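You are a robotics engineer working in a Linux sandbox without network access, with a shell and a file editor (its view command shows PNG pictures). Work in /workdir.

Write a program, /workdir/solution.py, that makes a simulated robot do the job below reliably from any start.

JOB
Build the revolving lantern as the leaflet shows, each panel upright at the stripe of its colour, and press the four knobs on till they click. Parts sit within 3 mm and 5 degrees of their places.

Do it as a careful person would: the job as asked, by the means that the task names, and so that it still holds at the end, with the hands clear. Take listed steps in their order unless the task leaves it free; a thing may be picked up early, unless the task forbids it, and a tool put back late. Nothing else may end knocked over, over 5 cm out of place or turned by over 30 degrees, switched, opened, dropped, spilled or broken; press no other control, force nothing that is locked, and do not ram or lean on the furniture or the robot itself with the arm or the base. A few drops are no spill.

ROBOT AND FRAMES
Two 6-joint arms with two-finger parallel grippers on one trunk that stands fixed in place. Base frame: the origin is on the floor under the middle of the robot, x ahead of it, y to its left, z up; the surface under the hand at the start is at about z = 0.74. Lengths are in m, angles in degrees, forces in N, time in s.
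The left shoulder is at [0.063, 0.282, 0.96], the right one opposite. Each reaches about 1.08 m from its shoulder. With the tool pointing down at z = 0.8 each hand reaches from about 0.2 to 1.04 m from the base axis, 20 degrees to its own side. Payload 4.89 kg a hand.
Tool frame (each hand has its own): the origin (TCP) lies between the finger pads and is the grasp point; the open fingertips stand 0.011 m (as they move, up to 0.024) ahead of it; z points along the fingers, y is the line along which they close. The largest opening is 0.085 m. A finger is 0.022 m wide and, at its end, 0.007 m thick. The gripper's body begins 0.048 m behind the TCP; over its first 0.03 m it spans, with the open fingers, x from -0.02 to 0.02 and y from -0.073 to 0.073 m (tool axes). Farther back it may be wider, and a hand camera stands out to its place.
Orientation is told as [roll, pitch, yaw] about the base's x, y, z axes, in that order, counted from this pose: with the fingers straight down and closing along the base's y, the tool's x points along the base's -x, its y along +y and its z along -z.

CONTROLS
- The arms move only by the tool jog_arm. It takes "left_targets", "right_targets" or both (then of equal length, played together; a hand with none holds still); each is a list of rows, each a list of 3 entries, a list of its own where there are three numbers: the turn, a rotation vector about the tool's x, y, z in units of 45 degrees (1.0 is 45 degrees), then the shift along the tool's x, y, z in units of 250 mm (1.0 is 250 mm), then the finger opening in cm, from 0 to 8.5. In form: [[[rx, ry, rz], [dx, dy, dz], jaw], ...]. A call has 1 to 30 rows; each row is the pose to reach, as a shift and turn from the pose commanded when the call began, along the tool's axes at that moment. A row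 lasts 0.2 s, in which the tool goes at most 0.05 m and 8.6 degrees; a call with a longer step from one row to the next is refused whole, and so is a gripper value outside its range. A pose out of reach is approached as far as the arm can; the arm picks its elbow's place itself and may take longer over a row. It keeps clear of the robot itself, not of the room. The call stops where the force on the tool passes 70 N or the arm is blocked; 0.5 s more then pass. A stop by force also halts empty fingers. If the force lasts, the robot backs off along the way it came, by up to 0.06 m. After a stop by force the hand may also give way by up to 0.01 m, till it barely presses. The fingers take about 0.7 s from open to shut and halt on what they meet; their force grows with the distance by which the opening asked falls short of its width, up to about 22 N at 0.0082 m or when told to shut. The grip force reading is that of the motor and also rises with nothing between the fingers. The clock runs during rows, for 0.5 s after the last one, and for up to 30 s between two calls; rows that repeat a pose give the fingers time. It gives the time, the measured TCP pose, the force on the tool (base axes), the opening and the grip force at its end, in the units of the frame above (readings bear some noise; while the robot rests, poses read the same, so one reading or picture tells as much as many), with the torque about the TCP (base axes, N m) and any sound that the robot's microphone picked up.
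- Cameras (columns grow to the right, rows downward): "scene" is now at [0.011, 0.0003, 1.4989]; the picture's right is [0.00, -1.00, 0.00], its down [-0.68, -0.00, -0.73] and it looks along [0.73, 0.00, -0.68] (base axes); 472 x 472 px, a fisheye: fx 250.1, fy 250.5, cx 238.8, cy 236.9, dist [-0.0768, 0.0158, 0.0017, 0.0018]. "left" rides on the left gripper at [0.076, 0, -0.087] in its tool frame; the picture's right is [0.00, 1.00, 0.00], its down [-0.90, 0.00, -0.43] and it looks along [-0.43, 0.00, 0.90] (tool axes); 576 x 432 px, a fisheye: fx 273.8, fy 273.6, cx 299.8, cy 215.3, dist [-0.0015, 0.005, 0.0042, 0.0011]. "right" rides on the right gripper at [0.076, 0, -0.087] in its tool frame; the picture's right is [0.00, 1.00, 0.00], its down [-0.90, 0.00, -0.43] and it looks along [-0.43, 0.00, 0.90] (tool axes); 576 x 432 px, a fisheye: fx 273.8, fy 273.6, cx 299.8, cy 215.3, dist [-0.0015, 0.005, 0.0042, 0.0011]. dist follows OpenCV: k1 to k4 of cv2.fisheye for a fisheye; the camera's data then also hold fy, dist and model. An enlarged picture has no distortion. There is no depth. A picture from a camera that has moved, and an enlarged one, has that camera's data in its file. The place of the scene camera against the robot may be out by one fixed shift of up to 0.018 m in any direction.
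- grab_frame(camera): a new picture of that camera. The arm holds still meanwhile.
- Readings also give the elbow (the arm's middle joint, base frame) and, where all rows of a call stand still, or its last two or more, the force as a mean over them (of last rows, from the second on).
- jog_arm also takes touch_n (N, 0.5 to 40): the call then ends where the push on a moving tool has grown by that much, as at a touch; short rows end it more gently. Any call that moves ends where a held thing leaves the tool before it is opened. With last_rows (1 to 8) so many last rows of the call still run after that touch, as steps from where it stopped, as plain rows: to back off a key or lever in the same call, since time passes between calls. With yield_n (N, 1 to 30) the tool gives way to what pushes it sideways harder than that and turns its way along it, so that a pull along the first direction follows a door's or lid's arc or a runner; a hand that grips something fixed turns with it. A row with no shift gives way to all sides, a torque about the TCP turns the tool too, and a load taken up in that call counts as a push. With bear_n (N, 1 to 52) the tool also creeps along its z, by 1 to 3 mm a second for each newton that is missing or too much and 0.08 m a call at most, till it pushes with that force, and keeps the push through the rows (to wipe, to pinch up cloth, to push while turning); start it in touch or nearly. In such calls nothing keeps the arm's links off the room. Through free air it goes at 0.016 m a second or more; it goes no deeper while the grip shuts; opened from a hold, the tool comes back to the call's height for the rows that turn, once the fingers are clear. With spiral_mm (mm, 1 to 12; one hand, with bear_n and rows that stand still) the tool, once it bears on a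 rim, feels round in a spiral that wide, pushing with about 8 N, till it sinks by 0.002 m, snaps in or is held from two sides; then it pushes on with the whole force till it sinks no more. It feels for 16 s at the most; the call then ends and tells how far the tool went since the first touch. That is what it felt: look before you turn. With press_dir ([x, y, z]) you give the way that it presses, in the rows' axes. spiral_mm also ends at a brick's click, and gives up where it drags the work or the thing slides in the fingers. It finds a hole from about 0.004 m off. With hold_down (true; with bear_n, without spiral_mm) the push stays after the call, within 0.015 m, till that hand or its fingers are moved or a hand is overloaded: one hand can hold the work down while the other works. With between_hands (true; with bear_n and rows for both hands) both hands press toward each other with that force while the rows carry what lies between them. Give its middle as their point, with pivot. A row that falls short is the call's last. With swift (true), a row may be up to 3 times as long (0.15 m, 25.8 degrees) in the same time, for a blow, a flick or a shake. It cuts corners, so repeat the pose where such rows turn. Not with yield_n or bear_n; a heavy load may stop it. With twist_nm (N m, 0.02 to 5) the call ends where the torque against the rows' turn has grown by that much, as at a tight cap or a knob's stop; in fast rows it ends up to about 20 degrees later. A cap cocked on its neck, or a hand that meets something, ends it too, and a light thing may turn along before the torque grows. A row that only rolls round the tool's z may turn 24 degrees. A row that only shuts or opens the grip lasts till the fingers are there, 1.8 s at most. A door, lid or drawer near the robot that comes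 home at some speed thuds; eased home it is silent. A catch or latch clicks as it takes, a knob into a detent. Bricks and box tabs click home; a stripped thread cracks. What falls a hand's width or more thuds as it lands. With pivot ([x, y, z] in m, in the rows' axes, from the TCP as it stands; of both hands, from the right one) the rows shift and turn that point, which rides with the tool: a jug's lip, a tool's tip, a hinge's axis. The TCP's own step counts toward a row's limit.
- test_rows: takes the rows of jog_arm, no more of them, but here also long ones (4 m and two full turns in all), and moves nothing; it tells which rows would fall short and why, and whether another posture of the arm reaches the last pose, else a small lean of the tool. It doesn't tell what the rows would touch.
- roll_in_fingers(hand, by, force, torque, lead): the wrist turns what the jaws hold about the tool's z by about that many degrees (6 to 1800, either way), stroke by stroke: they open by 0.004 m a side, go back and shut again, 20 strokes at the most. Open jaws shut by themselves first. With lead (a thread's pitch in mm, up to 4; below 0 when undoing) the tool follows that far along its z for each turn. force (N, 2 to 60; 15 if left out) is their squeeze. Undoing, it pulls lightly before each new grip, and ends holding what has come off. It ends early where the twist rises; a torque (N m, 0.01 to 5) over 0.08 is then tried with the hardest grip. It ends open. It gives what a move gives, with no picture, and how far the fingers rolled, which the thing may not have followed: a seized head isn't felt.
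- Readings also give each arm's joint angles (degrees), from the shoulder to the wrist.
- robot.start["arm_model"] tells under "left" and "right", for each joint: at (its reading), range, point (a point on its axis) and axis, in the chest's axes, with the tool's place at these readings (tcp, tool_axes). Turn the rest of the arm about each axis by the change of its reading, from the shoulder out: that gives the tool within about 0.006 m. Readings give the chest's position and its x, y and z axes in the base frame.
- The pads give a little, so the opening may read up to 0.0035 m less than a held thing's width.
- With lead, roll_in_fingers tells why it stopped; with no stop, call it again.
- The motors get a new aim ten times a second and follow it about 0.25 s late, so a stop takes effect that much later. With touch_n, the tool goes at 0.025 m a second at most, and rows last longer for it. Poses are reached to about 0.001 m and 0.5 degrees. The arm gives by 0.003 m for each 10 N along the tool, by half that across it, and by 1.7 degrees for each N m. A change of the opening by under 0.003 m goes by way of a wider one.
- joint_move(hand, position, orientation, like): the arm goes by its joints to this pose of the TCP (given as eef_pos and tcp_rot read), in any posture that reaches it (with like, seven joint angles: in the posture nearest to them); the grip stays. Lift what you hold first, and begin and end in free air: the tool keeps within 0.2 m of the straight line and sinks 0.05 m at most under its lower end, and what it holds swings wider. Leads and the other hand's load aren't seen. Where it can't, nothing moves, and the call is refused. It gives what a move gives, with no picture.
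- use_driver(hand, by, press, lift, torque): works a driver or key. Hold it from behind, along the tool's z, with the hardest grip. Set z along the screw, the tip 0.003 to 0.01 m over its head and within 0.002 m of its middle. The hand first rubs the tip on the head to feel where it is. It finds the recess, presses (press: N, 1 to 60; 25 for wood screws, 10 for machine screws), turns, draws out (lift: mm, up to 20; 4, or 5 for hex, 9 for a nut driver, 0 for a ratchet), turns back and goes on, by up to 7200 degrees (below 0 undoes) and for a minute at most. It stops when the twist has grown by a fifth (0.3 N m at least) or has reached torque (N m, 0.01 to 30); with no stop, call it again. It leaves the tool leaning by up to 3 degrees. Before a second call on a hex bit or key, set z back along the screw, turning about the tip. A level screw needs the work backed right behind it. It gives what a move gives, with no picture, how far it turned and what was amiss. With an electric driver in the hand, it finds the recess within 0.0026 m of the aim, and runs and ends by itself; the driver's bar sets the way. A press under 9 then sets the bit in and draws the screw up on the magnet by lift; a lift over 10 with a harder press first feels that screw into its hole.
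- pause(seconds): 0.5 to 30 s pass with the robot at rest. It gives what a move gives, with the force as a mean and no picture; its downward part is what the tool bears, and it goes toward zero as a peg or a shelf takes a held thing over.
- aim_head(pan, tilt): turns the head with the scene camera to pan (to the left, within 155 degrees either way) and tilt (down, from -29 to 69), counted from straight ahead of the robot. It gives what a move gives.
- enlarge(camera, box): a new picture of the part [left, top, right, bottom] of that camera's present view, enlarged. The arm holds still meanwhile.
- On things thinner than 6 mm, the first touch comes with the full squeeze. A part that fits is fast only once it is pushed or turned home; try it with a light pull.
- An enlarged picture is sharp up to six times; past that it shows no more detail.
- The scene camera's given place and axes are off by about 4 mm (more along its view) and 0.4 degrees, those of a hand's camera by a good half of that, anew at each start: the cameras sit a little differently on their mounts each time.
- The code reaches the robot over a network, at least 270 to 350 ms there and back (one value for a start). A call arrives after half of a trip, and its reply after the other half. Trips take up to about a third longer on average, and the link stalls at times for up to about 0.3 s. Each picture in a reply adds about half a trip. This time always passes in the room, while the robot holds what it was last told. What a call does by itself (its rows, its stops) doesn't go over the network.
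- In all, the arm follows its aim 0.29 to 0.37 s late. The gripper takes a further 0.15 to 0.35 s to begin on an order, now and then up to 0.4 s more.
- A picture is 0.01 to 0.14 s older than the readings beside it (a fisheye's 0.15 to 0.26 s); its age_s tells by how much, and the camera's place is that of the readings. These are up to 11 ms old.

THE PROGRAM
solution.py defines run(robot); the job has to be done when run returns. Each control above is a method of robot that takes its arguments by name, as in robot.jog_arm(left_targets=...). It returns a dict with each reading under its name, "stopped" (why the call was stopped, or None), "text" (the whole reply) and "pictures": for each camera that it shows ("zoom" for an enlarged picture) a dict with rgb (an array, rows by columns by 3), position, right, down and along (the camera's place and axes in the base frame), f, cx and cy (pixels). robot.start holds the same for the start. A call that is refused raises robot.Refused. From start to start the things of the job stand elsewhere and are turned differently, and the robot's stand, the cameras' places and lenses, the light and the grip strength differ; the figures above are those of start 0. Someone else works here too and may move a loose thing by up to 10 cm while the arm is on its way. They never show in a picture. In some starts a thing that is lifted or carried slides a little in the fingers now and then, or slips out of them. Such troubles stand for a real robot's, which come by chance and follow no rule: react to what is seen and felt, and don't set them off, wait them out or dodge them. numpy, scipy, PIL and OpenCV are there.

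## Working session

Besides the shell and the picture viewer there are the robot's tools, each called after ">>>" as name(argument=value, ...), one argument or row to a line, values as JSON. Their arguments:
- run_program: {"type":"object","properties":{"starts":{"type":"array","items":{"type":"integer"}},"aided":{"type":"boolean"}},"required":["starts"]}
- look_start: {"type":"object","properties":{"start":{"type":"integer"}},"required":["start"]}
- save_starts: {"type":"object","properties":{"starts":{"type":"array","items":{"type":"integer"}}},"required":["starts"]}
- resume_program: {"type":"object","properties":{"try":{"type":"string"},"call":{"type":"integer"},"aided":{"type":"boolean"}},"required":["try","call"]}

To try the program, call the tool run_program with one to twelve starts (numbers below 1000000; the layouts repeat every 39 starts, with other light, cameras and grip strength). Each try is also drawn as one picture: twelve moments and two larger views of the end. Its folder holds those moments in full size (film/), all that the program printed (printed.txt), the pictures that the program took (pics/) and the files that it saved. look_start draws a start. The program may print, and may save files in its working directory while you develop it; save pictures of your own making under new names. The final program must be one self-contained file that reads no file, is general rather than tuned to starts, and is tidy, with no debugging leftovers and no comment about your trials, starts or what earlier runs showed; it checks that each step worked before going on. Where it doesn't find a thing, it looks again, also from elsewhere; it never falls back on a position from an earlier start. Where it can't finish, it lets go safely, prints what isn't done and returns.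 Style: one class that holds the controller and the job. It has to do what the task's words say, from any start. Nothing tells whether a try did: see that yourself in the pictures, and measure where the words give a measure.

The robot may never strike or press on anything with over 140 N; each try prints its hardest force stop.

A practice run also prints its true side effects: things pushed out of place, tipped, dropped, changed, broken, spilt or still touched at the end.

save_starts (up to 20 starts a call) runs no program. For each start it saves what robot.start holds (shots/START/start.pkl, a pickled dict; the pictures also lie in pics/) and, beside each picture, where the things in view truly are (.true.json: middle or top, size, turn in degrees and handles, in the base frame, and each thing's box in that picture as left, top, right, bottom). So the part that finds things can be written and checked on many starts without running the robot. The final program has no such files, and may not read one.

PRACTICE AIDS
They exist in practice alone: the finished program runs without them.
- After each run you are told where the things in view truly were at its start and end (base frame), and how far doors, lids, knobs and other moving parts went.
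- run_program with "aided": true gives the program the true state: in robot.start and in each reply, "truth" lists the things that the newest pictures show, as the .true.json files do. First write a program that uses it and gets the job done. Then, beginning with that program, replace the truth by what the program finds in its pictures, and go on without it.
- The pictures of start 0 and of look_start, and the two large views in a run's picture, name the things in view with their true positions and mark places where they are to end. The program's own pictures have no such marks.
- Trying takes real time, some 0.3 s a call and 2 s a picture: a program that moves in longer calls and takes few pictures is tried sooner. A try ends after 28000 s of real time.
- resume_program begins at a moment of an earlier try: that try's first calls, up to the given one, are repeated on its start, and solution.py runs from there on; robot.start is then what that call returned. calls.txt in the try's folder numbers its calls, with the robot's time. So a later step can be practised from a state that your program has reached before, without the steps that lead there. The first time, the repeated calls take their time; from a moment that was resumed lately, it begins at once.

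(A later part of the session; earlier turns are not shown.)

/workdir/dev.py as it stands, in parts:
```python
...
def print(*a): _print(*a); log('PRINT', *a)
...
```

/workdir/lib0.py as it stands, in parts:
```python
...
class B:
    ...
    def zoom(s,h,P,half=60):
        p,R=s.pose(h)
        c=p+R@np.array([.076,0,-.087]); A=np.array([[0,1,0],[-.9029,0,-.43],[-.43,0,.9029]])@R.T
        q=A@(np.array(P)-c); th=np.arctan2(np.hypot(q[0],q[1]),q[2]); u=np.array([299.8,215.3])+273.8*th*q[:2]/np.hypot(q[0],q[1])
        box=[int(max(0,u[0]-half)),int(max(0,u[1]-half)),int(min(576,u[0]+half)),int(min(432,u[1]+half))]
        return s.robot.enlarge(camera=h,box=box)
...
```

```bash
cd /workdir; cat t47.py; ls runs/051_start2041 runs/051_start2041/film; ls runs/051_start2041/pics | tail -12; cat runs/051_start*/printed.txt
```

```text
# end truth (as reported) against the places, in the frame of the four posts
import numpy as np
D={
29:dict(drum=(.873,-.074),posts=[(.941,-.012,177),(.812,-.006,-93),(.805,-.135,-3),(.934,-.143,87)],red=(.807,-.071,-93),yellow=(.869,-.139,176),green=(.937,-.076,-93),blue=(.876,-.009,-2),frame=(.874,-.073,-93),knobs=[(.805,-.135),(.941,-.012),(.812,-.006),(.934,-.143)]),
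30:dict(candle=(.819,-.048),drum=(.822,-.026),posts=[(.894,.033,174),(.764,.045,-96),(.751,-.083,-6),(.881,-.097,84)],red=(.757,-.019,84),yellow=(.815,-.091,174),green=(.886,-.031,-96),blue=(.828,.039,175),frame=(.823,-.025,84),knobs=[(.894,.033),(.881,-.097),(.764,.045),(.751,-.083)]),
31:dict(candle=(.874,.006),drum=(.874,.029),posts=[(.939,.095,-180),(.809,.094,-90),(.809,-.035,0),(.939,-.036,90)],red=(.808,.029,-90),yellow=(.874,-.035,-1),green=(.938,.03,-90),blue=(.874,.095,1),frame=(.875,.029,90),knobs=[(.939,-.036),(.809,-.035),(.939,.095),(.809,.094)]),
32:dict(candle=(.819,-.147),drum=(.821,-.124),posts=[(.89,-.063,177),(.752,-.186,-3),(.76,-.055,-93),(.882,-.193,87)],red=(.756,-.121,-93),yellow=(.817,-.189,176),green=(.886,-.127,-93),blue=(.825,-.059,-3),frame=(.822,-.125,-93),knobs=[(.89,-.063),(.752,-.186),(.882,-.193),(.76,-.055)]),
33:dict(candle=(.821,-.042),drum=(.822,-.019),posts=[(.887,.046,180),(.757,.045,-90),(.757,-.084,-1),(.887,-.085,90)],red=(.756,-.02,-90),yellow=(.822,-.084,-1),green=(.886,-.019,-90),blue=(.822,.046,1),frame=(.822,-.02,-90),knobs=[(.887,-.085),(.757,.045),(.757,-.084),(.887,.046)]),
34:dict(candle=(.823,.056),drum=(.823,.079),posts=[(.888,.145,-180),(.888,.014,90),(.758,.144,-90),(.758,.014,-1)],red=(.758,.079,90),yellow=(.823,.014,180),green=(.887,.08,90),blue=(.822,.144,1),frame=(.824,.079,0),knobs=[(.888,.145),(.758,.144),(.888,.014),(.758,.014)]),
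35:dict(candle=(.821,-.143),drum=(.822,-.12),posts=[(.888,-.055,179),(.758,-.055,-91),(.756,-.184,-1),(.886,-.186,89)],red=(.756,-.12,-91),yellow=(.821,-.185,178),green=(.886,-.119,-91),blue=(.823,-.055,0),frame=(.823,-.12,-91),knobs=[(.756,-.184),(.758,-.055),(.886,-.186),(.888,-.055)]),
36:dict(drum=(.87,.087),posts=[(.927,.16,-173),(.798,.144,-83),(.814,.015,7),(.943,.031,97)],red=(.806,.079,-83),yellow=(.878,.022,7),green=(.934,.096,-83),blue=(.861,.152,8),frame=(.871,.088,97),knobs=[(.814,.015),(.927,.16),(.798,.144)]),
37:dict(candle=(.921,-.034),drum=(.922,-.012),posts=[(.991,.05,177),(.861,.056,-93),(.854,-.073,-3),(.984,-.08,87)],red=(.857,-.009,-93),yellow=(.918,-.077,-4),green=(.986,-.015,-93),blue=(.925,.053,-2),frame=(.923,-.012,87),knobs=[(.854,-.073),(.861,.056),(.991,.05)]),
38:dict(candle=(.821,.005),drum=(.822,.028),posts=[(.89,.091,178),(.76,.096,-92),(.755,-.034,-3),(.884,-.04,88)],red=(.757,.031,-92),yellow=(.819,-.038,-3),green=(.887,.027,88),blue=(.824,.093,-2),frame=(.823,.028,88),knobs=[(.755,-.034),(.76,.096),(.884,-.04),(.89,.091)])}
w=lambda a,p:(a+p/2)%p-p/2
for k,d in D.items():
    P=np.array(d['posts']); c=P[:,:2].mean(0); yaw=w(P[:,2],90).mean(); a=np.radians(yaw); R=np.array([[np.cos(a),-np.sin(a)],[np.sin(a),np.cos(a)]])
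    loc=lambda p:(np.array(p[:2])-c)@R*1000
    e={n:np.linalg.norm(loc(d[n])-t) for n,t in dict(candle=(0,-23),drum=(0,0),frame=(0,0),red=(-65,0),green=(65,0),blue=(0,65),yellow=(0,-65)).items() if n in d}
    e['corner']=max(np.linalg.norm(abs(loc(p))-65) for p in d['posts']+d['knobs'])
    ang=max(abs(w(d[n][2]-yaw,90)) for n in ('red','green','blue','yellow','frame'))
    print(k,'worst mm %.1f'%max(e.values()),max(e,key=e.get),'deg %.1f'%ang,'floor yaw %.0f'%yaw)
runs/051_start2041:
calls.txt
film
film.png
pics
printed.txt
solution.py

runs/051_start2041/film:
00_0s.png
01_38s.png
02_96s.png
03_143s.png
04_242s.png
05_345s.png
06_541s.png
07_744s.png
08_918s.png
09_1075s.png
10_1330s.png
11_1507s.png
701_zoom.json
701_zoom.png
702_zoom.json
702_zoom.png
711_zoom.json
711_zoom.png
712_zoom.json
712_zoom.png
716_zoom.json
716_zoom.png
730_zoom.json
730_zoom.png
The lantern is built.
The lantern is built.
The lantern is built.
The lantern is built.
Setback: drum does not sit in its place.
Setback: the fingers missed knob 3.
Setback: knob 3 does not go into its place.
Setback: knob 0 does not go into its place.
Setback: knob 1 slipped out of the fingers.
The lantern is built.
The lantern is built.
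The lantern is built.
Setback: frame slipped out of the fingers.
The lantern is built.
Setback: drum slipped out of the fingers.
The lantern is built.
The lantern is built.
```

View /workdir/runs/051_start2034/film.png

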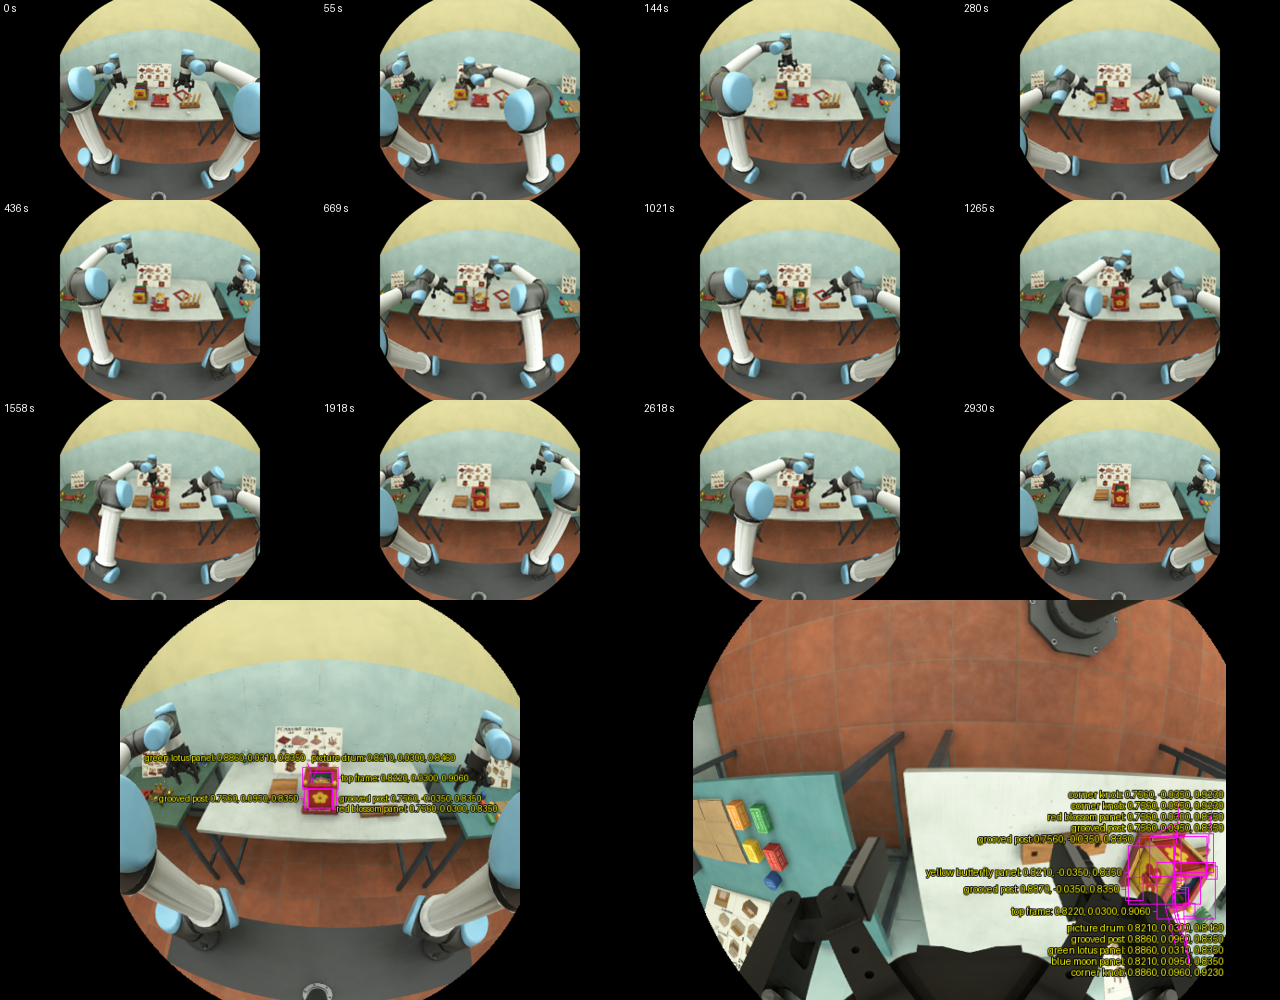

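```bash
cd /workdir && python - <<'E'
s=open('t47.py').read()
tail=s[s.index('w=lambda'):]
import numpy as np
D={
2028:dict(candle=(.82,-.043),drum=(.82,-.02),posts=[(.887,.044,179),(.757,.045,-91),(.755,-.084,-1),(.885,-.087,89)],red=(.755,-.02,-91),yellow=(.819,-.086,-1),green=(.885,-.022,-91),blue=(.822,.045,0),frame=(.822,-.02,-1),knobs=[(.755,-.084),(.757,.045),(.887,.044),(.885,-.087)]),
2030:dict(candle=(.873,-.126),drum=(.872,-.103),posts=[(.933,-.034,-176),(.803,-.043,-86),(.811,-.172,4),(.941,-.164,93)],red=(.806,-.107,-86),yellow=(.875,-.167,-177),green=(.936,-.098,-86),blue=(.867,-.039,-176),frame=(.873,-.103,-176),knobs=[(.933,-.034),(.811,-.172),(.803,-.043),(.941,-.164)]),
2032:dict(candle=(.823,.008),drum=(.823,.031),posts=[(.888,.097,-179),(.758,.095,-89),(.76,-.035,1),(.889,-.034,91)],red=(.758,.03,-89),yellow=(.825,-.034,0),green=(.888,.032,-89),blue=(.822,.096,1),frame=(.825,.031,91),knobs=[(.758,.095),(.759,-.035),(.888,.097),(.889,-.034)]),
2033:dict(candle=(.821,-.043),drum=(.822,-.02),posts=[(.888,.045,180),(.758,.045,-90),(.757,-.084,-1),(.887,-.086,90)],red=(.757,-.019,90),yellow=(.821,-.085,179),green=(.887,-.021,90),blue=(.823,.045,-179),frame=(.823,-.02,180),knobs=[(.757,-.085),(.758,.045),(.888,.045),(.887,-.086)]),
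2034:dict(candle=(.821,.007),drum=(.821,.03),posts=[(.886,.096,-180),(.756,.095,-90),(.756,-.035,0),(.887,-.035,90)],red=(.756,.03,-90),yellow=(.821,-.035,-1),green=(.886,.031,-90),blue=(.821,.095,1),frame=(.822,.03,0),knobs=[(.756,.095),(.887,-.035),(.756,-.035),(.886,.096)]),
2035:dict(candle=(.824,-.142),drum=(.825,-.119),posts=[(.89,-.054,180),(.76,-.054,-90),(.759,-.183,0),(.889,-.185,90)],red=(.759,-.119,-90),yellow=(.823,-.184,179),green=(.889,-.119,-90),blue=(.825,-.054,1),frame=(.826,-.119,0),knobs=[(.889,-.185),(.759,-.183),(.76,-.054),(.89,-.054)]),
2040:dict(candle=(.82,.056),drum=(.82,.079),posts=[(.886,.144,180),(.756,.144,-90),(.755,.015,0),(.885,.014,90)],red=(.755,.079,90),yellow=(.819,.015,179),green=(.885,.078,90),blue=(.82,.144,-180),frame=(.821,.08,-90),knobs=[(.755,.015),(.885,.014),(.886,.144),(.756,.144)]),
2041:dict(drum=(.872,.031),posts=[(.936,.098,-179),(.939,-.032,92),(.806,.094,-88),(.809,-.035,1)],red=(.807,.029,-88),yellow=(.873,-.034,1),green=(.936,.034,-89),blue=(.87,.096,2),frame=(.873,.032,-179),knobs=[(.806,.094),(.809,-.035),(.936,.098),(.939,-.032)]),
2042:dict(candle=(.824,-.09),drum=(.823,-.067),posts=[(.884,.002,-177),(.892,-.128,93),(.754,-.006,-87),(.762,-.135,3)],red=(.757,-.07,-87),yellow=(.826,-.132,3),green=(.887,-.063,-87),blue=(.818,-.002,4),frame=(.824,-.067,3),knobs=[(.892,-.128),(.762,-.135),(.754,-.006),(.884,.002)]),
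2043:dict(candle=(.822,-.093),drum=(.822,-.07),posts=[(.888,-.005,180),(.758,-.005,-90),(.757,-.134,0),(.887,-.135,90)],red=(.757,-.069,-90),yellow=(.822,-.135,179),green=(.887,-.07,-90),blue=(.822,-.005,0),frame=(.824,-.07,180),knobs=[(.888,-.005),(.758,-.005),(.887,-.135),(.757,-.134)])}
exec(tail)
E
cmp solution.py bak/final_v3.py && cmp solution.py runs/051_start2041/solution.py && echo same
for d in runs/051_start*; do echo $d $(grep -ci "snap\|click" $d/calls.txt) $(grep -ci "thud" $d/calls.txt); done; sed -n 1,4p runs/051_start2034/calls.txt | cut -c1-300; ls runs/051_start2041/pics | grep png | tr '\n' ' '
```

```text
2028 worst mm 1.2 red deg 1.0 floor yaw -1
2030 worst mm 1.7 yellow deg 0.8 floor yaw 4
2032 worst mm 1.3 frame deg 1.0 floor yaw 1
2033 worst mm 1.4 candle deg 1.2 floor yaw -0
2034 worst mm 0.8 corner deg 1.0 floor yaw 0
2035 worst mm 1.5 yellow deg 1.0 floor yaw 0
2040 worst mm 1.7 yellow deg 1.0 floor yaw 0
2041 worst mm 1.8 green deg 0.5 floor yaw 2
2042 worst mm 1.6 blue deg 1.0 floor yaw 3
2043 worst mm 1.5 frame deg 1.0 floor yaw 0
same
runs/051_start2028 0 0
runs/051_start2030 0 0
runs/051_start2032 0 0
runs/051_start2033 0 0
runs/051_start2034 0 0
runs/051_start2035 0 0
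runs/051_start2040 0 0
runs/051_start2041 0 0
runs/051_start2042 0 0
runs/051_start2043 0 0
1 4.5 s jog_arm
2 8.3 s jog_arm
3 9.6 s pause
4 9.9 s enlarge
000_left.png 000_right.png 000_scene.png 005_zoom.png 011_zoom.png 015_zoom.png 020_zoom.png 024_zoom.png 030_zoom.png 036_zoom.png 040_zoom.png 047_zoom.png 052_zoom.png 056_zoom.png 061_zoom.png 068_zoom.png 072_zoom.png 077_zoom.png 081_zoom.png 086_zoom.png 089_zoom.png 095_zoom.png 111_zoom.png 118_zoom.png 131_zoom.png 132_zoom.png 135_zoom.png 136_zoom.png 147_zoom.png 148_zoom.png 155_zoom.png 168_zoom.png 169_zoom.png 173_zoom.png 174_zoom.png 187_zoom.png 188_zoom.png 193_zoom.png 205_zoom.png 206_zoom.png 209_zoom.png 210_zoom.png 224_zoom.png 225_zoom.png 229_zoom.png 240_zoom.png 241_zoom.png 244_zoom.png 245_zoom.png 256_zoom.png 257_zoom.png 261_zoom.png 273_zoom.png 274_zoom.png 277_zoom.png 278_zoom.png 289_zoom.png 290_zoom.png 293_zoom.png 305_zoom.png 306_zoom.png 309_zoom.png 310_zoom.png 321_zoom.png 322_zoom.png 327_zoom.png 339_zoom.png 340_zoom.png 345_zoom.png 346_zoom.png 350_zoom.png 351_zoom.png 362_zoom.png 363_zoom.png 368_zoom.png 369_zoom.png 373_zoom.png 374_zoom.png 384_zoom.png 385_zoom.png 390_zoom.png 401_zoom.png 402_zoom.png 405_zoom.png 406_zoom.png 411_zoom.png 412_zoom.png 422_zoom.png 423_zoom.png 427_zoom.png 439_zoom.png 440_zoom.png 443_zoom.png 444_zoom.png 448_zoom.png 449_zoom.png 461_zoom.png 462_zoom.png 466_zoom.png 477_zoom.png 478_zoom.png 482_zoom.png 483_zoom.png 487_zoom.png 488_zoom.png 498_zoom.png 499_zoom.png 503_zoom.png 504_zoom.png 509_zoom.png 510_zoom.png 520_zoom.png 521_zoom.png 527_zoom.png 543_zoom.png 546_zoom.png 549_zoom.png 553_zoom.png 556_zoom.png 560_zoom.png 565_zoom.png 575_zoom.png 576_zoom.png 579_zoom.png 580_zoom.png 591_zoom.png 592_zoom.png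 597_zoom.png 607_zoom.png 608_zoom.png 611_zoom.png 612_zoom.png 622_zoom.png 623_zoom.png 627_zoom.png 637_zoom.png 638_zoom.png 641_zoom.png 642_zoom.png 652_zoom.png 653_zoom.png 657_zoom.png 667_zoom.png 668_zoom.png 671_zoom.png 672_zoom.png 681_zoom.png 682_zoom.png 687_zoom.png 697_zoom.png 698_zoom.png 701_zoom.png 702_zoom.png 711_zoom.png 712_zoom.png 716_zoom.png 730_zoom.png 
```

```bash
cd /workdir && grep -n "def insert" -A75 src/e_builder.py | head -170
```

```text
660:    def insert(self, load, place):
661-        """Lines the held part up over a place and feels it in; tells whether it got there."""
662-        hand, self.clicked = load.hand, False
663-        if self.may_go_to(load, place):
664-            self.present(load, place)
665-        for peck in PECKS:
666-            if not self.may_go_to(load, place) or not self.line_up(load, place):
667-                break
668-            if self.enter(load, place, peck) and self.lower(load, place):
669-                return True
670-            rise = place.entry + 0.007 - self.height(load.name, place)
671-            self.feel(hand, shifted(self.aim[hand], rise * Z), 15)
672-        return False
673-
674-    def lower(self, load, place):
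675-        """Slides a part that has entered its place down to its seat; tells whether it got there.
676-
677-        A knob that is on its pin but does not click is let loose for a moment, to sit straight.
678-        """
679-        hand, force = load.hand, 3
680-        while force <= load.kit.push:
681-            height = self.height(load.name, place)
682-            if height < 0.006:
683-                drop, pace = height + 0.003 + 0.0007 * force, 0.001
684-            else:
685-                drop, pace = min(height - 0.003, 0.04), 0.003 if force == 3 else 0.002
686-            touched = self.feel(hand, shifted(self.aim[hand], -drop * Z), force, pace)
687-            left = self.height(load.name, place)
688-            if self.clicked if place.kind == "knob" else left < place.play:
689-                return True
690-            force += 1.5 if touched or height < 0.006 else 0
691-            sideways = np.array(self.readings[f"{hand}_ft_force"]) * (1, 1, 0)
692-            if np.linalg.norm(sideways) > 2:
693-                self.glide(hand, shifted(self.aim[hand], 0.0003 * sideways))
694-            if place.kind == "knob" and force == 6 and left < 0.003:
695-                self.set_jaw(hand, load.kit.release)
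696-                self.set_jaw(hand, 0)
697-        return self.clicked
698-
699-    def leave(self, load, place):
700-        """Lets go of a part that stands in a place."""
701-        self.things[load.name].holder, self.things[load.name].sunk = place.holder, place.entry
702-        self.let_go(load.hand, load.kit.release)
703-        self.open_wide(load.hand)
704-
705-    def note_fall(self, load):
706-        """Opens the fingers; until it is seen again, the part is taken to be where it came from."""
707-        thing = self.things[load.name]
708-        thing.fall = Record(pose=thing.pose, place=load.place)
709-        thing.pose = self.seat(thing.home)
710-        self.leave(load, thing.home)
711-
712-    def set_down(self, load):
713-        """Puts a part in its place outside the lantern, or else rests it on what is there.
714-
715-        Unless it is in a holder it may topple, so it is marked for another look.
716-        """
717-        if not self.insert(load, load.place):
718-            self.feel(load.hand, shifted(self.aim[load.hand], -0.03 * Z), 2.5, 0.002)
719-            self.note_fall(load)
720-            raise RuntimeError(f"{load.name} could not be set down in its place")
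721-        self.leave(load, load.place)
722-        thing = self.things[load.name]
723-        thing.pose = self.seat(load.place) @ load.turn
724-        if not thing.holder:
725-            thing.fall = Record(pose=thing.pose, place=load.place)
726-
727-    def put_back(self, load):
728-        load.place, load.turn = self.things[load.name].home, np.eye(4)
729-        self.set_down(load)
730-
731-    def free_spots(self, name, taken=(), turns=(0,)):
732-        """Poses for a part on the table, clear of things and the solids taken; the best first."""
733-        thing, area = self.things[name], self.work_area
734-        ticks = [np.arange(-half, half + MM, 0.02) for half in area.half[:2]]
735-        poses = np.array([pose_at(carry(area.pose, (x, y, 0)), yaw_of(thing.pose) + turn)
```

```bash
cd /workdir && python - <<'E'
from PIL import Image, ImageDraw
import glob,os
def sheet(files,out,w=300,cols=5):
    ims=[]
    for f in files:
        im=Image.open(f).convert('RGB'); im.thumbnail((w,w)); c=Image.new('RGB',(w,w)); c.paste(im,(0,0)); ImageDraw.Draw(c).text((3,3),f.split('/')[1][-4:]+' '+os.path.basename(f),fill=(255,255,0)); ims.append(c)
    rows=(len(ims)+cols-1)//cols; S=Image.new('RGB',(cols*w,rows*w))
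    for k,im in enumerate(ims): S.paste(im,((k%cols)*w,(k//cols)*w))
    S.save(out)
p='runs/051_start2041/pics/%s_zoom.png'
sheet([p%n for n in ('209','210','244','245','277','278','309','310','579','580','597','611','711','712','730')],'v1.png')
fs=sorted(glob.glob('runs/051_start2034/pics/*zoom.png'),key=lambda f:int(os.path.basename(f).split('_')[0]))
print(len(fs),[os.path.basename(f).split('_')[0] for f in fs][-170:])
E
```

```text
264 ['474', '478', '479', '489', '490', '494', '506', '507', '510', '511', '515', '516', '527', '528', '532', '543', '544', '548', '549', '553', '554', '565', '566', '571', '582', '583', '586', '587', '597', '598', '603', '614', '615', '618', '619', '628', '629', '633', '648', '651', '654', '658', '661', '664', '669', '674', '680', '684', '694', '695', '698', '699', '714', '715', '729', '730', '744', '745', '760', '761', '775', '776', '790', '791', '806', '807', '821', '822', '836', '837', '852', '853', '867', '868', '882', '883', '898', '899', '916', '917', '920', '921', '925', '926', '938', '941', '946', '949', '954', '959', '964', '968', '978', '979', '982', '983', '993', '994', '998', '1008', '1009', '1013', '1014', '1028', '1029', '1044', '1045', '1059', '1060', '1074', '1075', '1089', '1090', '1105', '1106', '1120', '1121', '1135', '1136', '1150', '1151', '1165', '1166', '1181', '1182', '1196', '1197', '1211', '1212', '1229', '1230', '1233', '1235', '1247', '1250', '1253', '1257', '1260', '1263', '1268', '1273', '1278', '1282', '1293', '1294', '1297', '1298', '1307', '1308', '1312', '1328', '1331', '1334', '1338', '1341', '1344', '1349', '1355', '1360', '1367', '1378', '1379', '1382', '1383', '1392', '1393', '1397', '1409', '1415', '1429']
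```

View /workdir/v1.png

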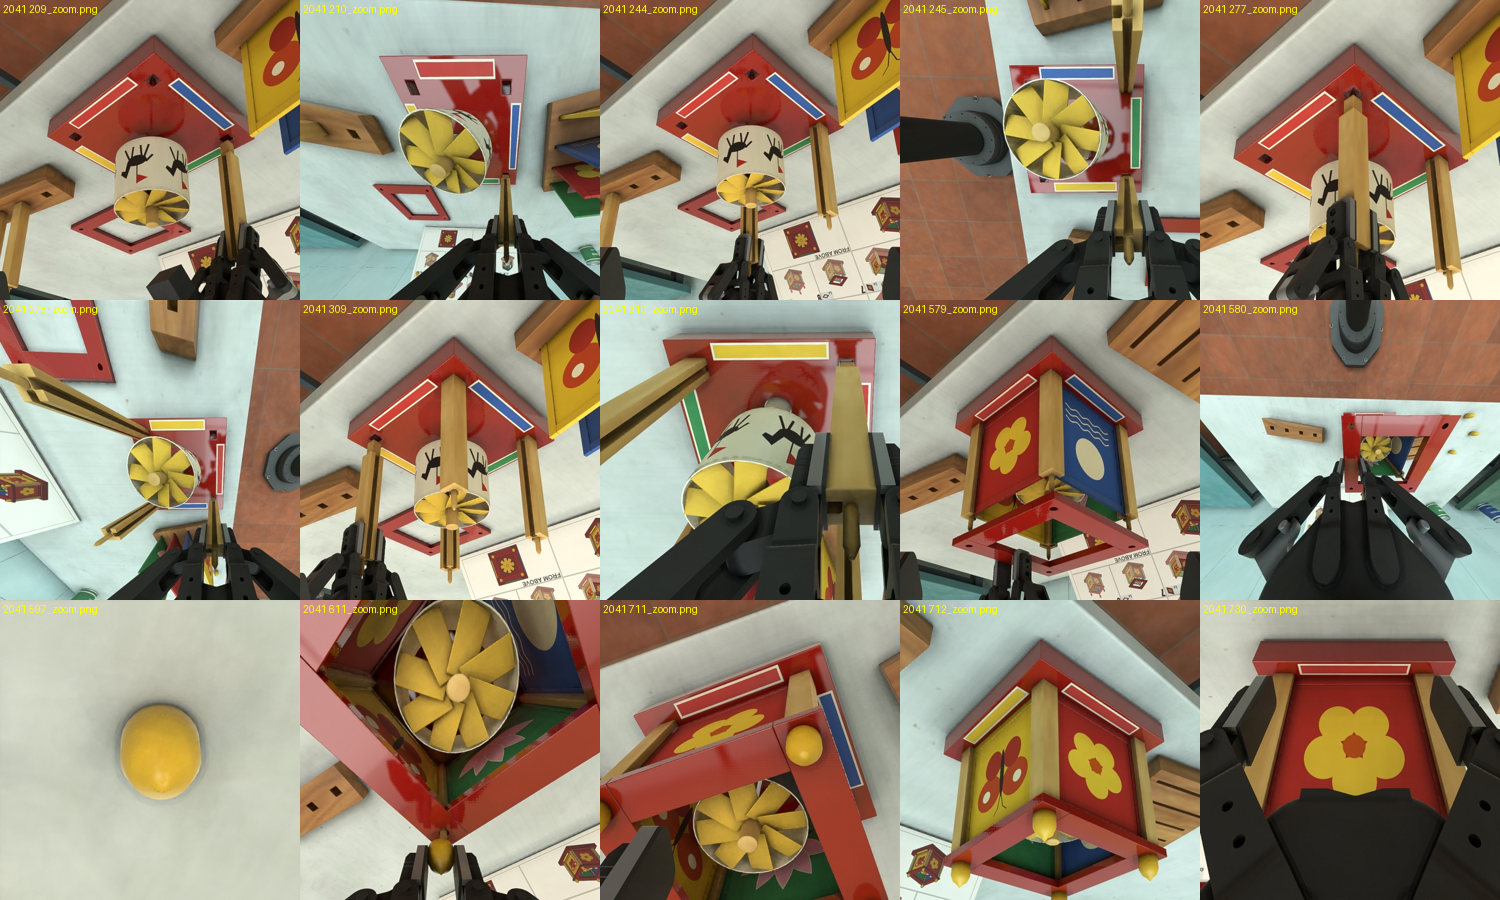

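```bash
cd /workdir && cat > sheet.py <<'E'
from PIL import Image, ImageDraw
import os
def sheet(files,out,w=300,cols=5):
    ims=[]
    for f in files:
        im=Image.open(f).convert('RGB'); im.thumbnail((w,w)); c=Image.new('RGB',(w,w)); c.paste(im,(0,0)); ImageDraw.Draw(c).text((3,3),f.split('/')[1][-4:]+' '+os.path.basename(f),fill=(255,255,0)); ims.append(c)
    rows=(len(ims)+cols-1)//cols; S=Image.new('RGB',(cols*w,rows*w))
    for k,im in enumerate(ims): S.paste(im,((k%cols)*w,(k//cols)*w))
    S.save(out)
E
python - <<'E'
from sheet import sheet
q='runs/051_start2041/pics/%s_zoom.png'
p='runs/051_start2034/pics/%s_zoom.png'
sheet([q%'147',q%'168']+[p%n for n in ('684','694','695','698','699','714','715','898','899','916','917','920','921','925','926','978','979','982','983','993','994','998','1008','1009','1013','1014','1211','1212')],'v1.png',260,6)
E
sed -n 640,700p runs/051_start2034/calls.txt | tr '\n' ';'; grep -n "PECKS" src/*.py; sed -n 585,660p src/e_builder.py
```

```text
640 1456.6 s enlarge;641 1457.1 s enlarge;642 1460.0 s jog_arm;643 1462.6 s jog_arm;644 1464.4 s jog_arm;645 1466.1 s jog_arm;646 1467.7 s jog_arm;647 1469.5 s jog_arm;648 1471.4 s jog_arm;649 1473.5 s jog_arm;650 1475.9 s jog_arm;651 1478.2 s jog_arm;652 1481.0 s jog_arm;653 1482.8 s jog_arm;654 1484.1 s pause;655 1484.4 s enlarge;656 1484.9 s enlarge;657 1487.8 s jog_arm;658 1490.4 s jog_arm;659 1492.4 s jog_arm;660 1494.3 s jog_arm;661 1496.0 s jog_arm;662 1497.5 s jog_arm;663 1499.5 s jog_arm;664 1501.7 s jog_arm;665 1503.9 s jog_arm;666 1506.3 s jog_arm;667 1508.9 s jog_arm;668 1510.7 s jog_arm;669 1512.0 s pause;670 1512.3 s enlarge;671 1512.8 s enlarge;672 1515.8 s jog_arm;673 1518.3 s jog_arm;674 1520.4 s jog_arm;675 1522.2 s jog_arm;676 1523.7 s jog_arm;677 1525.3 s jog_arm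;678 1527.2 s jog_arm;679 1529.4 s jog_arm;680 1531.7 s jog_arm;681 1534.2 s jog_arm;682 1537.0 s jog_arm;683 1538.8 s jog_arm;684 1540.1 s pause;685 1540.4 s enlarge;686 1540.9 s enlarge;687 1543.8 s jog_arm;688 1546.3 s jog_arm;689 1548.2 s jog_arm;690 1549.9 s jog_arm;691 1552.0 s jog_arm;692 1553.5 s jog_arm;693 1555.5 s jog_arm;694 1557.6 s jog_arm;695 1560.0 s jog_arm;696 1562.6 s jog_arm;697 1565.4 s jog_arm;698 1567.1 s jog_arm;699 1568.5 s pause;700 1568.8 s enlarge;src/d_parts.py:144:PECKS = [(0, 0)] * 3 + around(0.7, 4) + around(1.4, 7)
src/e_builder.py:665:        for peck in PECKS:
        fit = self.fit(load.name, shots, IN_HAND * shows, tool)
        slid = best_of(self.fit(load.name, shots, SLID * shows, tool, shifted(pose, -drop * MM * Z))
                       for drop in SLIDES)
        fit = slid if slid.match > fit.match + 0.04 else fit
        if fit.match > GOOD_MATCH:
            load.in_hand, self.things[load.name].pose = inverse(tool) @ fit.pose, fit.pose

    def seated(self, load, place):
        """The tool's pose when the part that it holds sits in a place."""
        return self.seat(place) @ load.turn @ inverse(load.in_hand)

    def hover(self, load, place):
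        """The tool's pose with the part that it holds well above a place."""
        return self.raised(load.hand, self.seated(load, place), place.entry + 0.008,
                           place.entry + load.kit.hover + 0.02)

    def present(self, load, place):
        """Carries the held part over a place, where both hands' cameras see it."""
        self.move_in(load.hand, self.hover(load, place))
        if place.holder == "floor":
            self.station(OTHER[load.hand])

    def regrip(self, load):
        """Stands a panel that has slid on the table and moves the loosened fingers down it."""
        hand, body, obstacles = load.hand, self.body(load.kit.opening), self.obstacles([load.name])
        for spot in self.free_spots(load.name, turns=range(0, 360, 45)):
            held, wanted = spot @ inverse(load.in_hand), spot @ load.grip
            above = shifted(held, 0.03 * Z)
            if all(self.room(hand, pose, body, obstacles) > 0.015 for pose in (above, wanted)):
                self.move_in(hand, above)
                if self.feel(hand, shifted(held, -0.01 * Z), 2.5, 0.002):
                    self.set_jaw(hand, load.kit.width + 0.003)
                    self.feel(hand, wanted, 4, 0.002)
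                    self.set_jaw(hand, 0)
                    load.in_hand = inverse(load.grip)
                return self.glide(hand, shifted(self.aim[hand], 0.03 * Z))

    def line_up(self, load, place):
        """Brings the held part to just above a place; tells whether it got there."""
        hand, thing = load.hand, self.things[load.name]
        for count in range(6):
            self.measure(load, place)
            goal = shifted(self.seated(load, place), (place.entry + 0.007) * Z)
            slip = load.in_hand @ load.grip
            loose = thing.kind == "panel" and count < 3 and (
                gap_between(slip, NOWHERE) > 0.014 or turn_between(slip, NOWHERE) > 14)
            wanted = carry(goal @ load.in_hand, SHAPES[thing.kind].skeleton)
            if abs(wanted - self.outline([load.name])).max() < 0.003 and not loose:
                return True
            rise = (self.hover(load, place) - self.aim[hand])[2, 3]
            if rise > 0.005:
                self.feel(hand, self.raised(hand, self.aim[hand], 0, rise), 15)
            if loose:
                self.regrip(load)
                self.present(load, place)
            else:
                self.travel(hand, self.hover(load, place))
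                self.feel(hand, goal, 3)
        return False

    def enter(self, load, place, peck):
        """Feels the held part a little way into a place; tells whether all of its foot went in."""
        thing, entry = self.things[load.name], place.entry
        seated, cocked = shifted(self.seated(load, place), np.array([*peck, 0]) * MM), 0
        self.glide(load.hand, shifted(seated, (entry + 0.003) * Z))
        self.feel(load.hand, shifted(seated, (entry - 0.005) * Z), 2.5, 0.001)
        if thing.kind == "panel":
            self.measure(load, place)
            cocked = abs(thing.pose[2, 1]) * SHAPES["panel"].solids[0].half[1]
        return self.height(load.name, place) + cocked < max(entry - 0.0015, place.play)

    def may_go_to(self, load, place):
        """A part that has slid until the fingers hold it by a thinner end is not built in."""
        return place.holder != "floor" or self.gap(load.hand) > load.gap - 0.0012

    def insert(self, load, place):
```

View /workdir/v1.png

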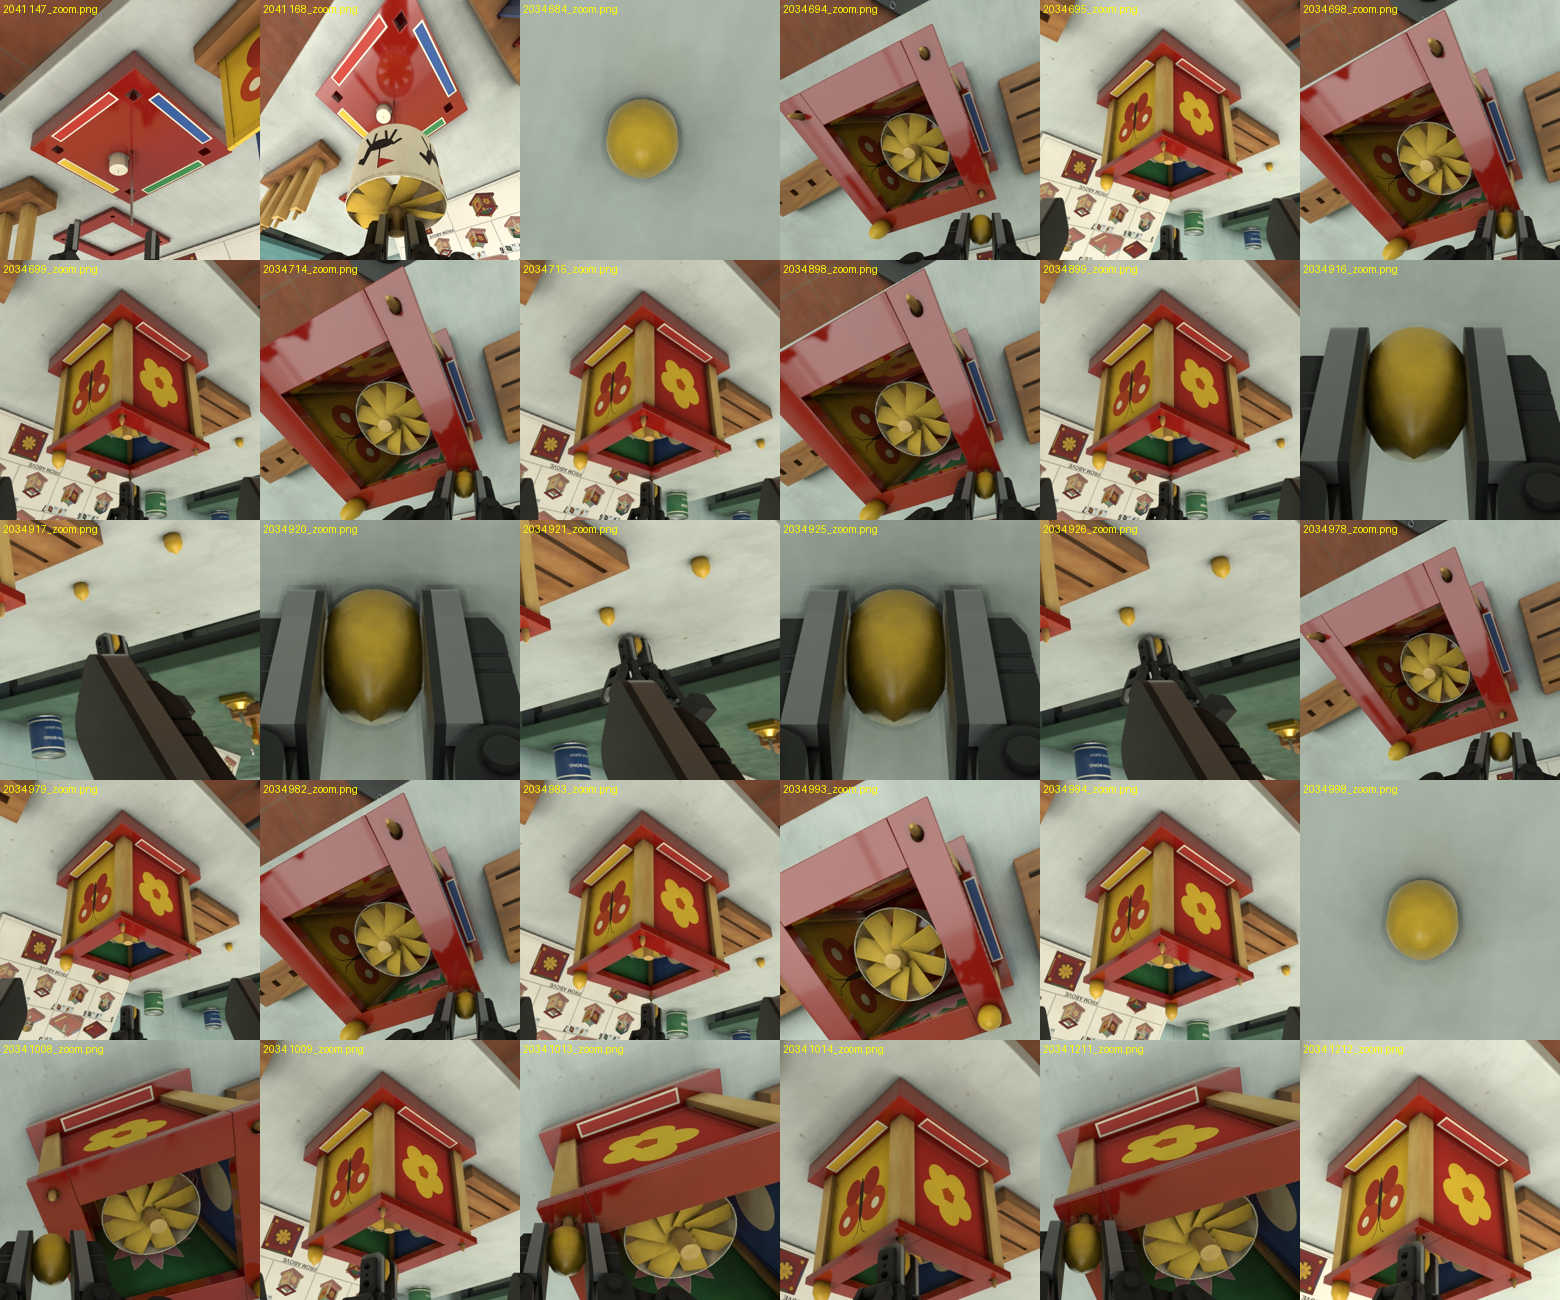

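```bash
cd /workdir && python - <<'E'
from sheet import sheet
import glob,os
out=[]
for d in sorted(glob.glob('runs/051_start*')):
    fs=sorted(glob.glob(d+'/pics/*zoom.png'),key=lambda f:int(os.path.basename(f).split('_')[0]))
    n=[int(os.path.basename(f).split('_')[0]) for f in fs]
    k=max(i for i in range(len(n)-1) if n[i+1]==n[i]+1)
    out+= [fs[k],fs[k+1]]
sheet(out,'v1.png',300,5)
p='runs/051_start%d/pics/%s_zoom.png'
fs=sorted(glob.glob('runs/051_start2042/pics/*zoom.png'),key=lambda f:int(os.path.basename(f).split('_')[0]))
print([os.path.basename(f).split('_')[0] for f in fs][15:50])
fs=sorted(glob.glob('runs/051_start2034/pics/*zoom.png'),key=lambda f:int(os.path.basename(f).split('_')[0]))
print([os.path.basename(f).split('_')[0] for f in fs][15:70])
sheet([p%(2034,n) for n in ('1312','1328','1331','1334','1349','1355','1360','1367')]+[p%(2041,n) for n in ('527','543','546','549','553','556','560','565')],'v2.png',260,6)
E
```

```text
['080', '085', '088', '096', '111', '118', '131', '132', '136', '137', '148', '149', '156', '173', '176', '179', '184', '187', '190', '196', '208', '209', '212', '213', '225', '226', '231', '243', '244', '247', '248', '263', '264', '267', '278']
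['081', '086', '089', '095', '109', '115', '129', '136', '149', '150', '153', '154', '165', '166', '173', '185', '186', '190', '191', '204', '205', '209', '213', '216', '220', '224', '227', '231', '232', '236', '245', '246', '250', '251', '262', '264', '268', '280', '281', '286', '287', '300', '301', '304', '317', '318', '322', '323', '334', '335', '338', '350', '351', '354', '355']
```

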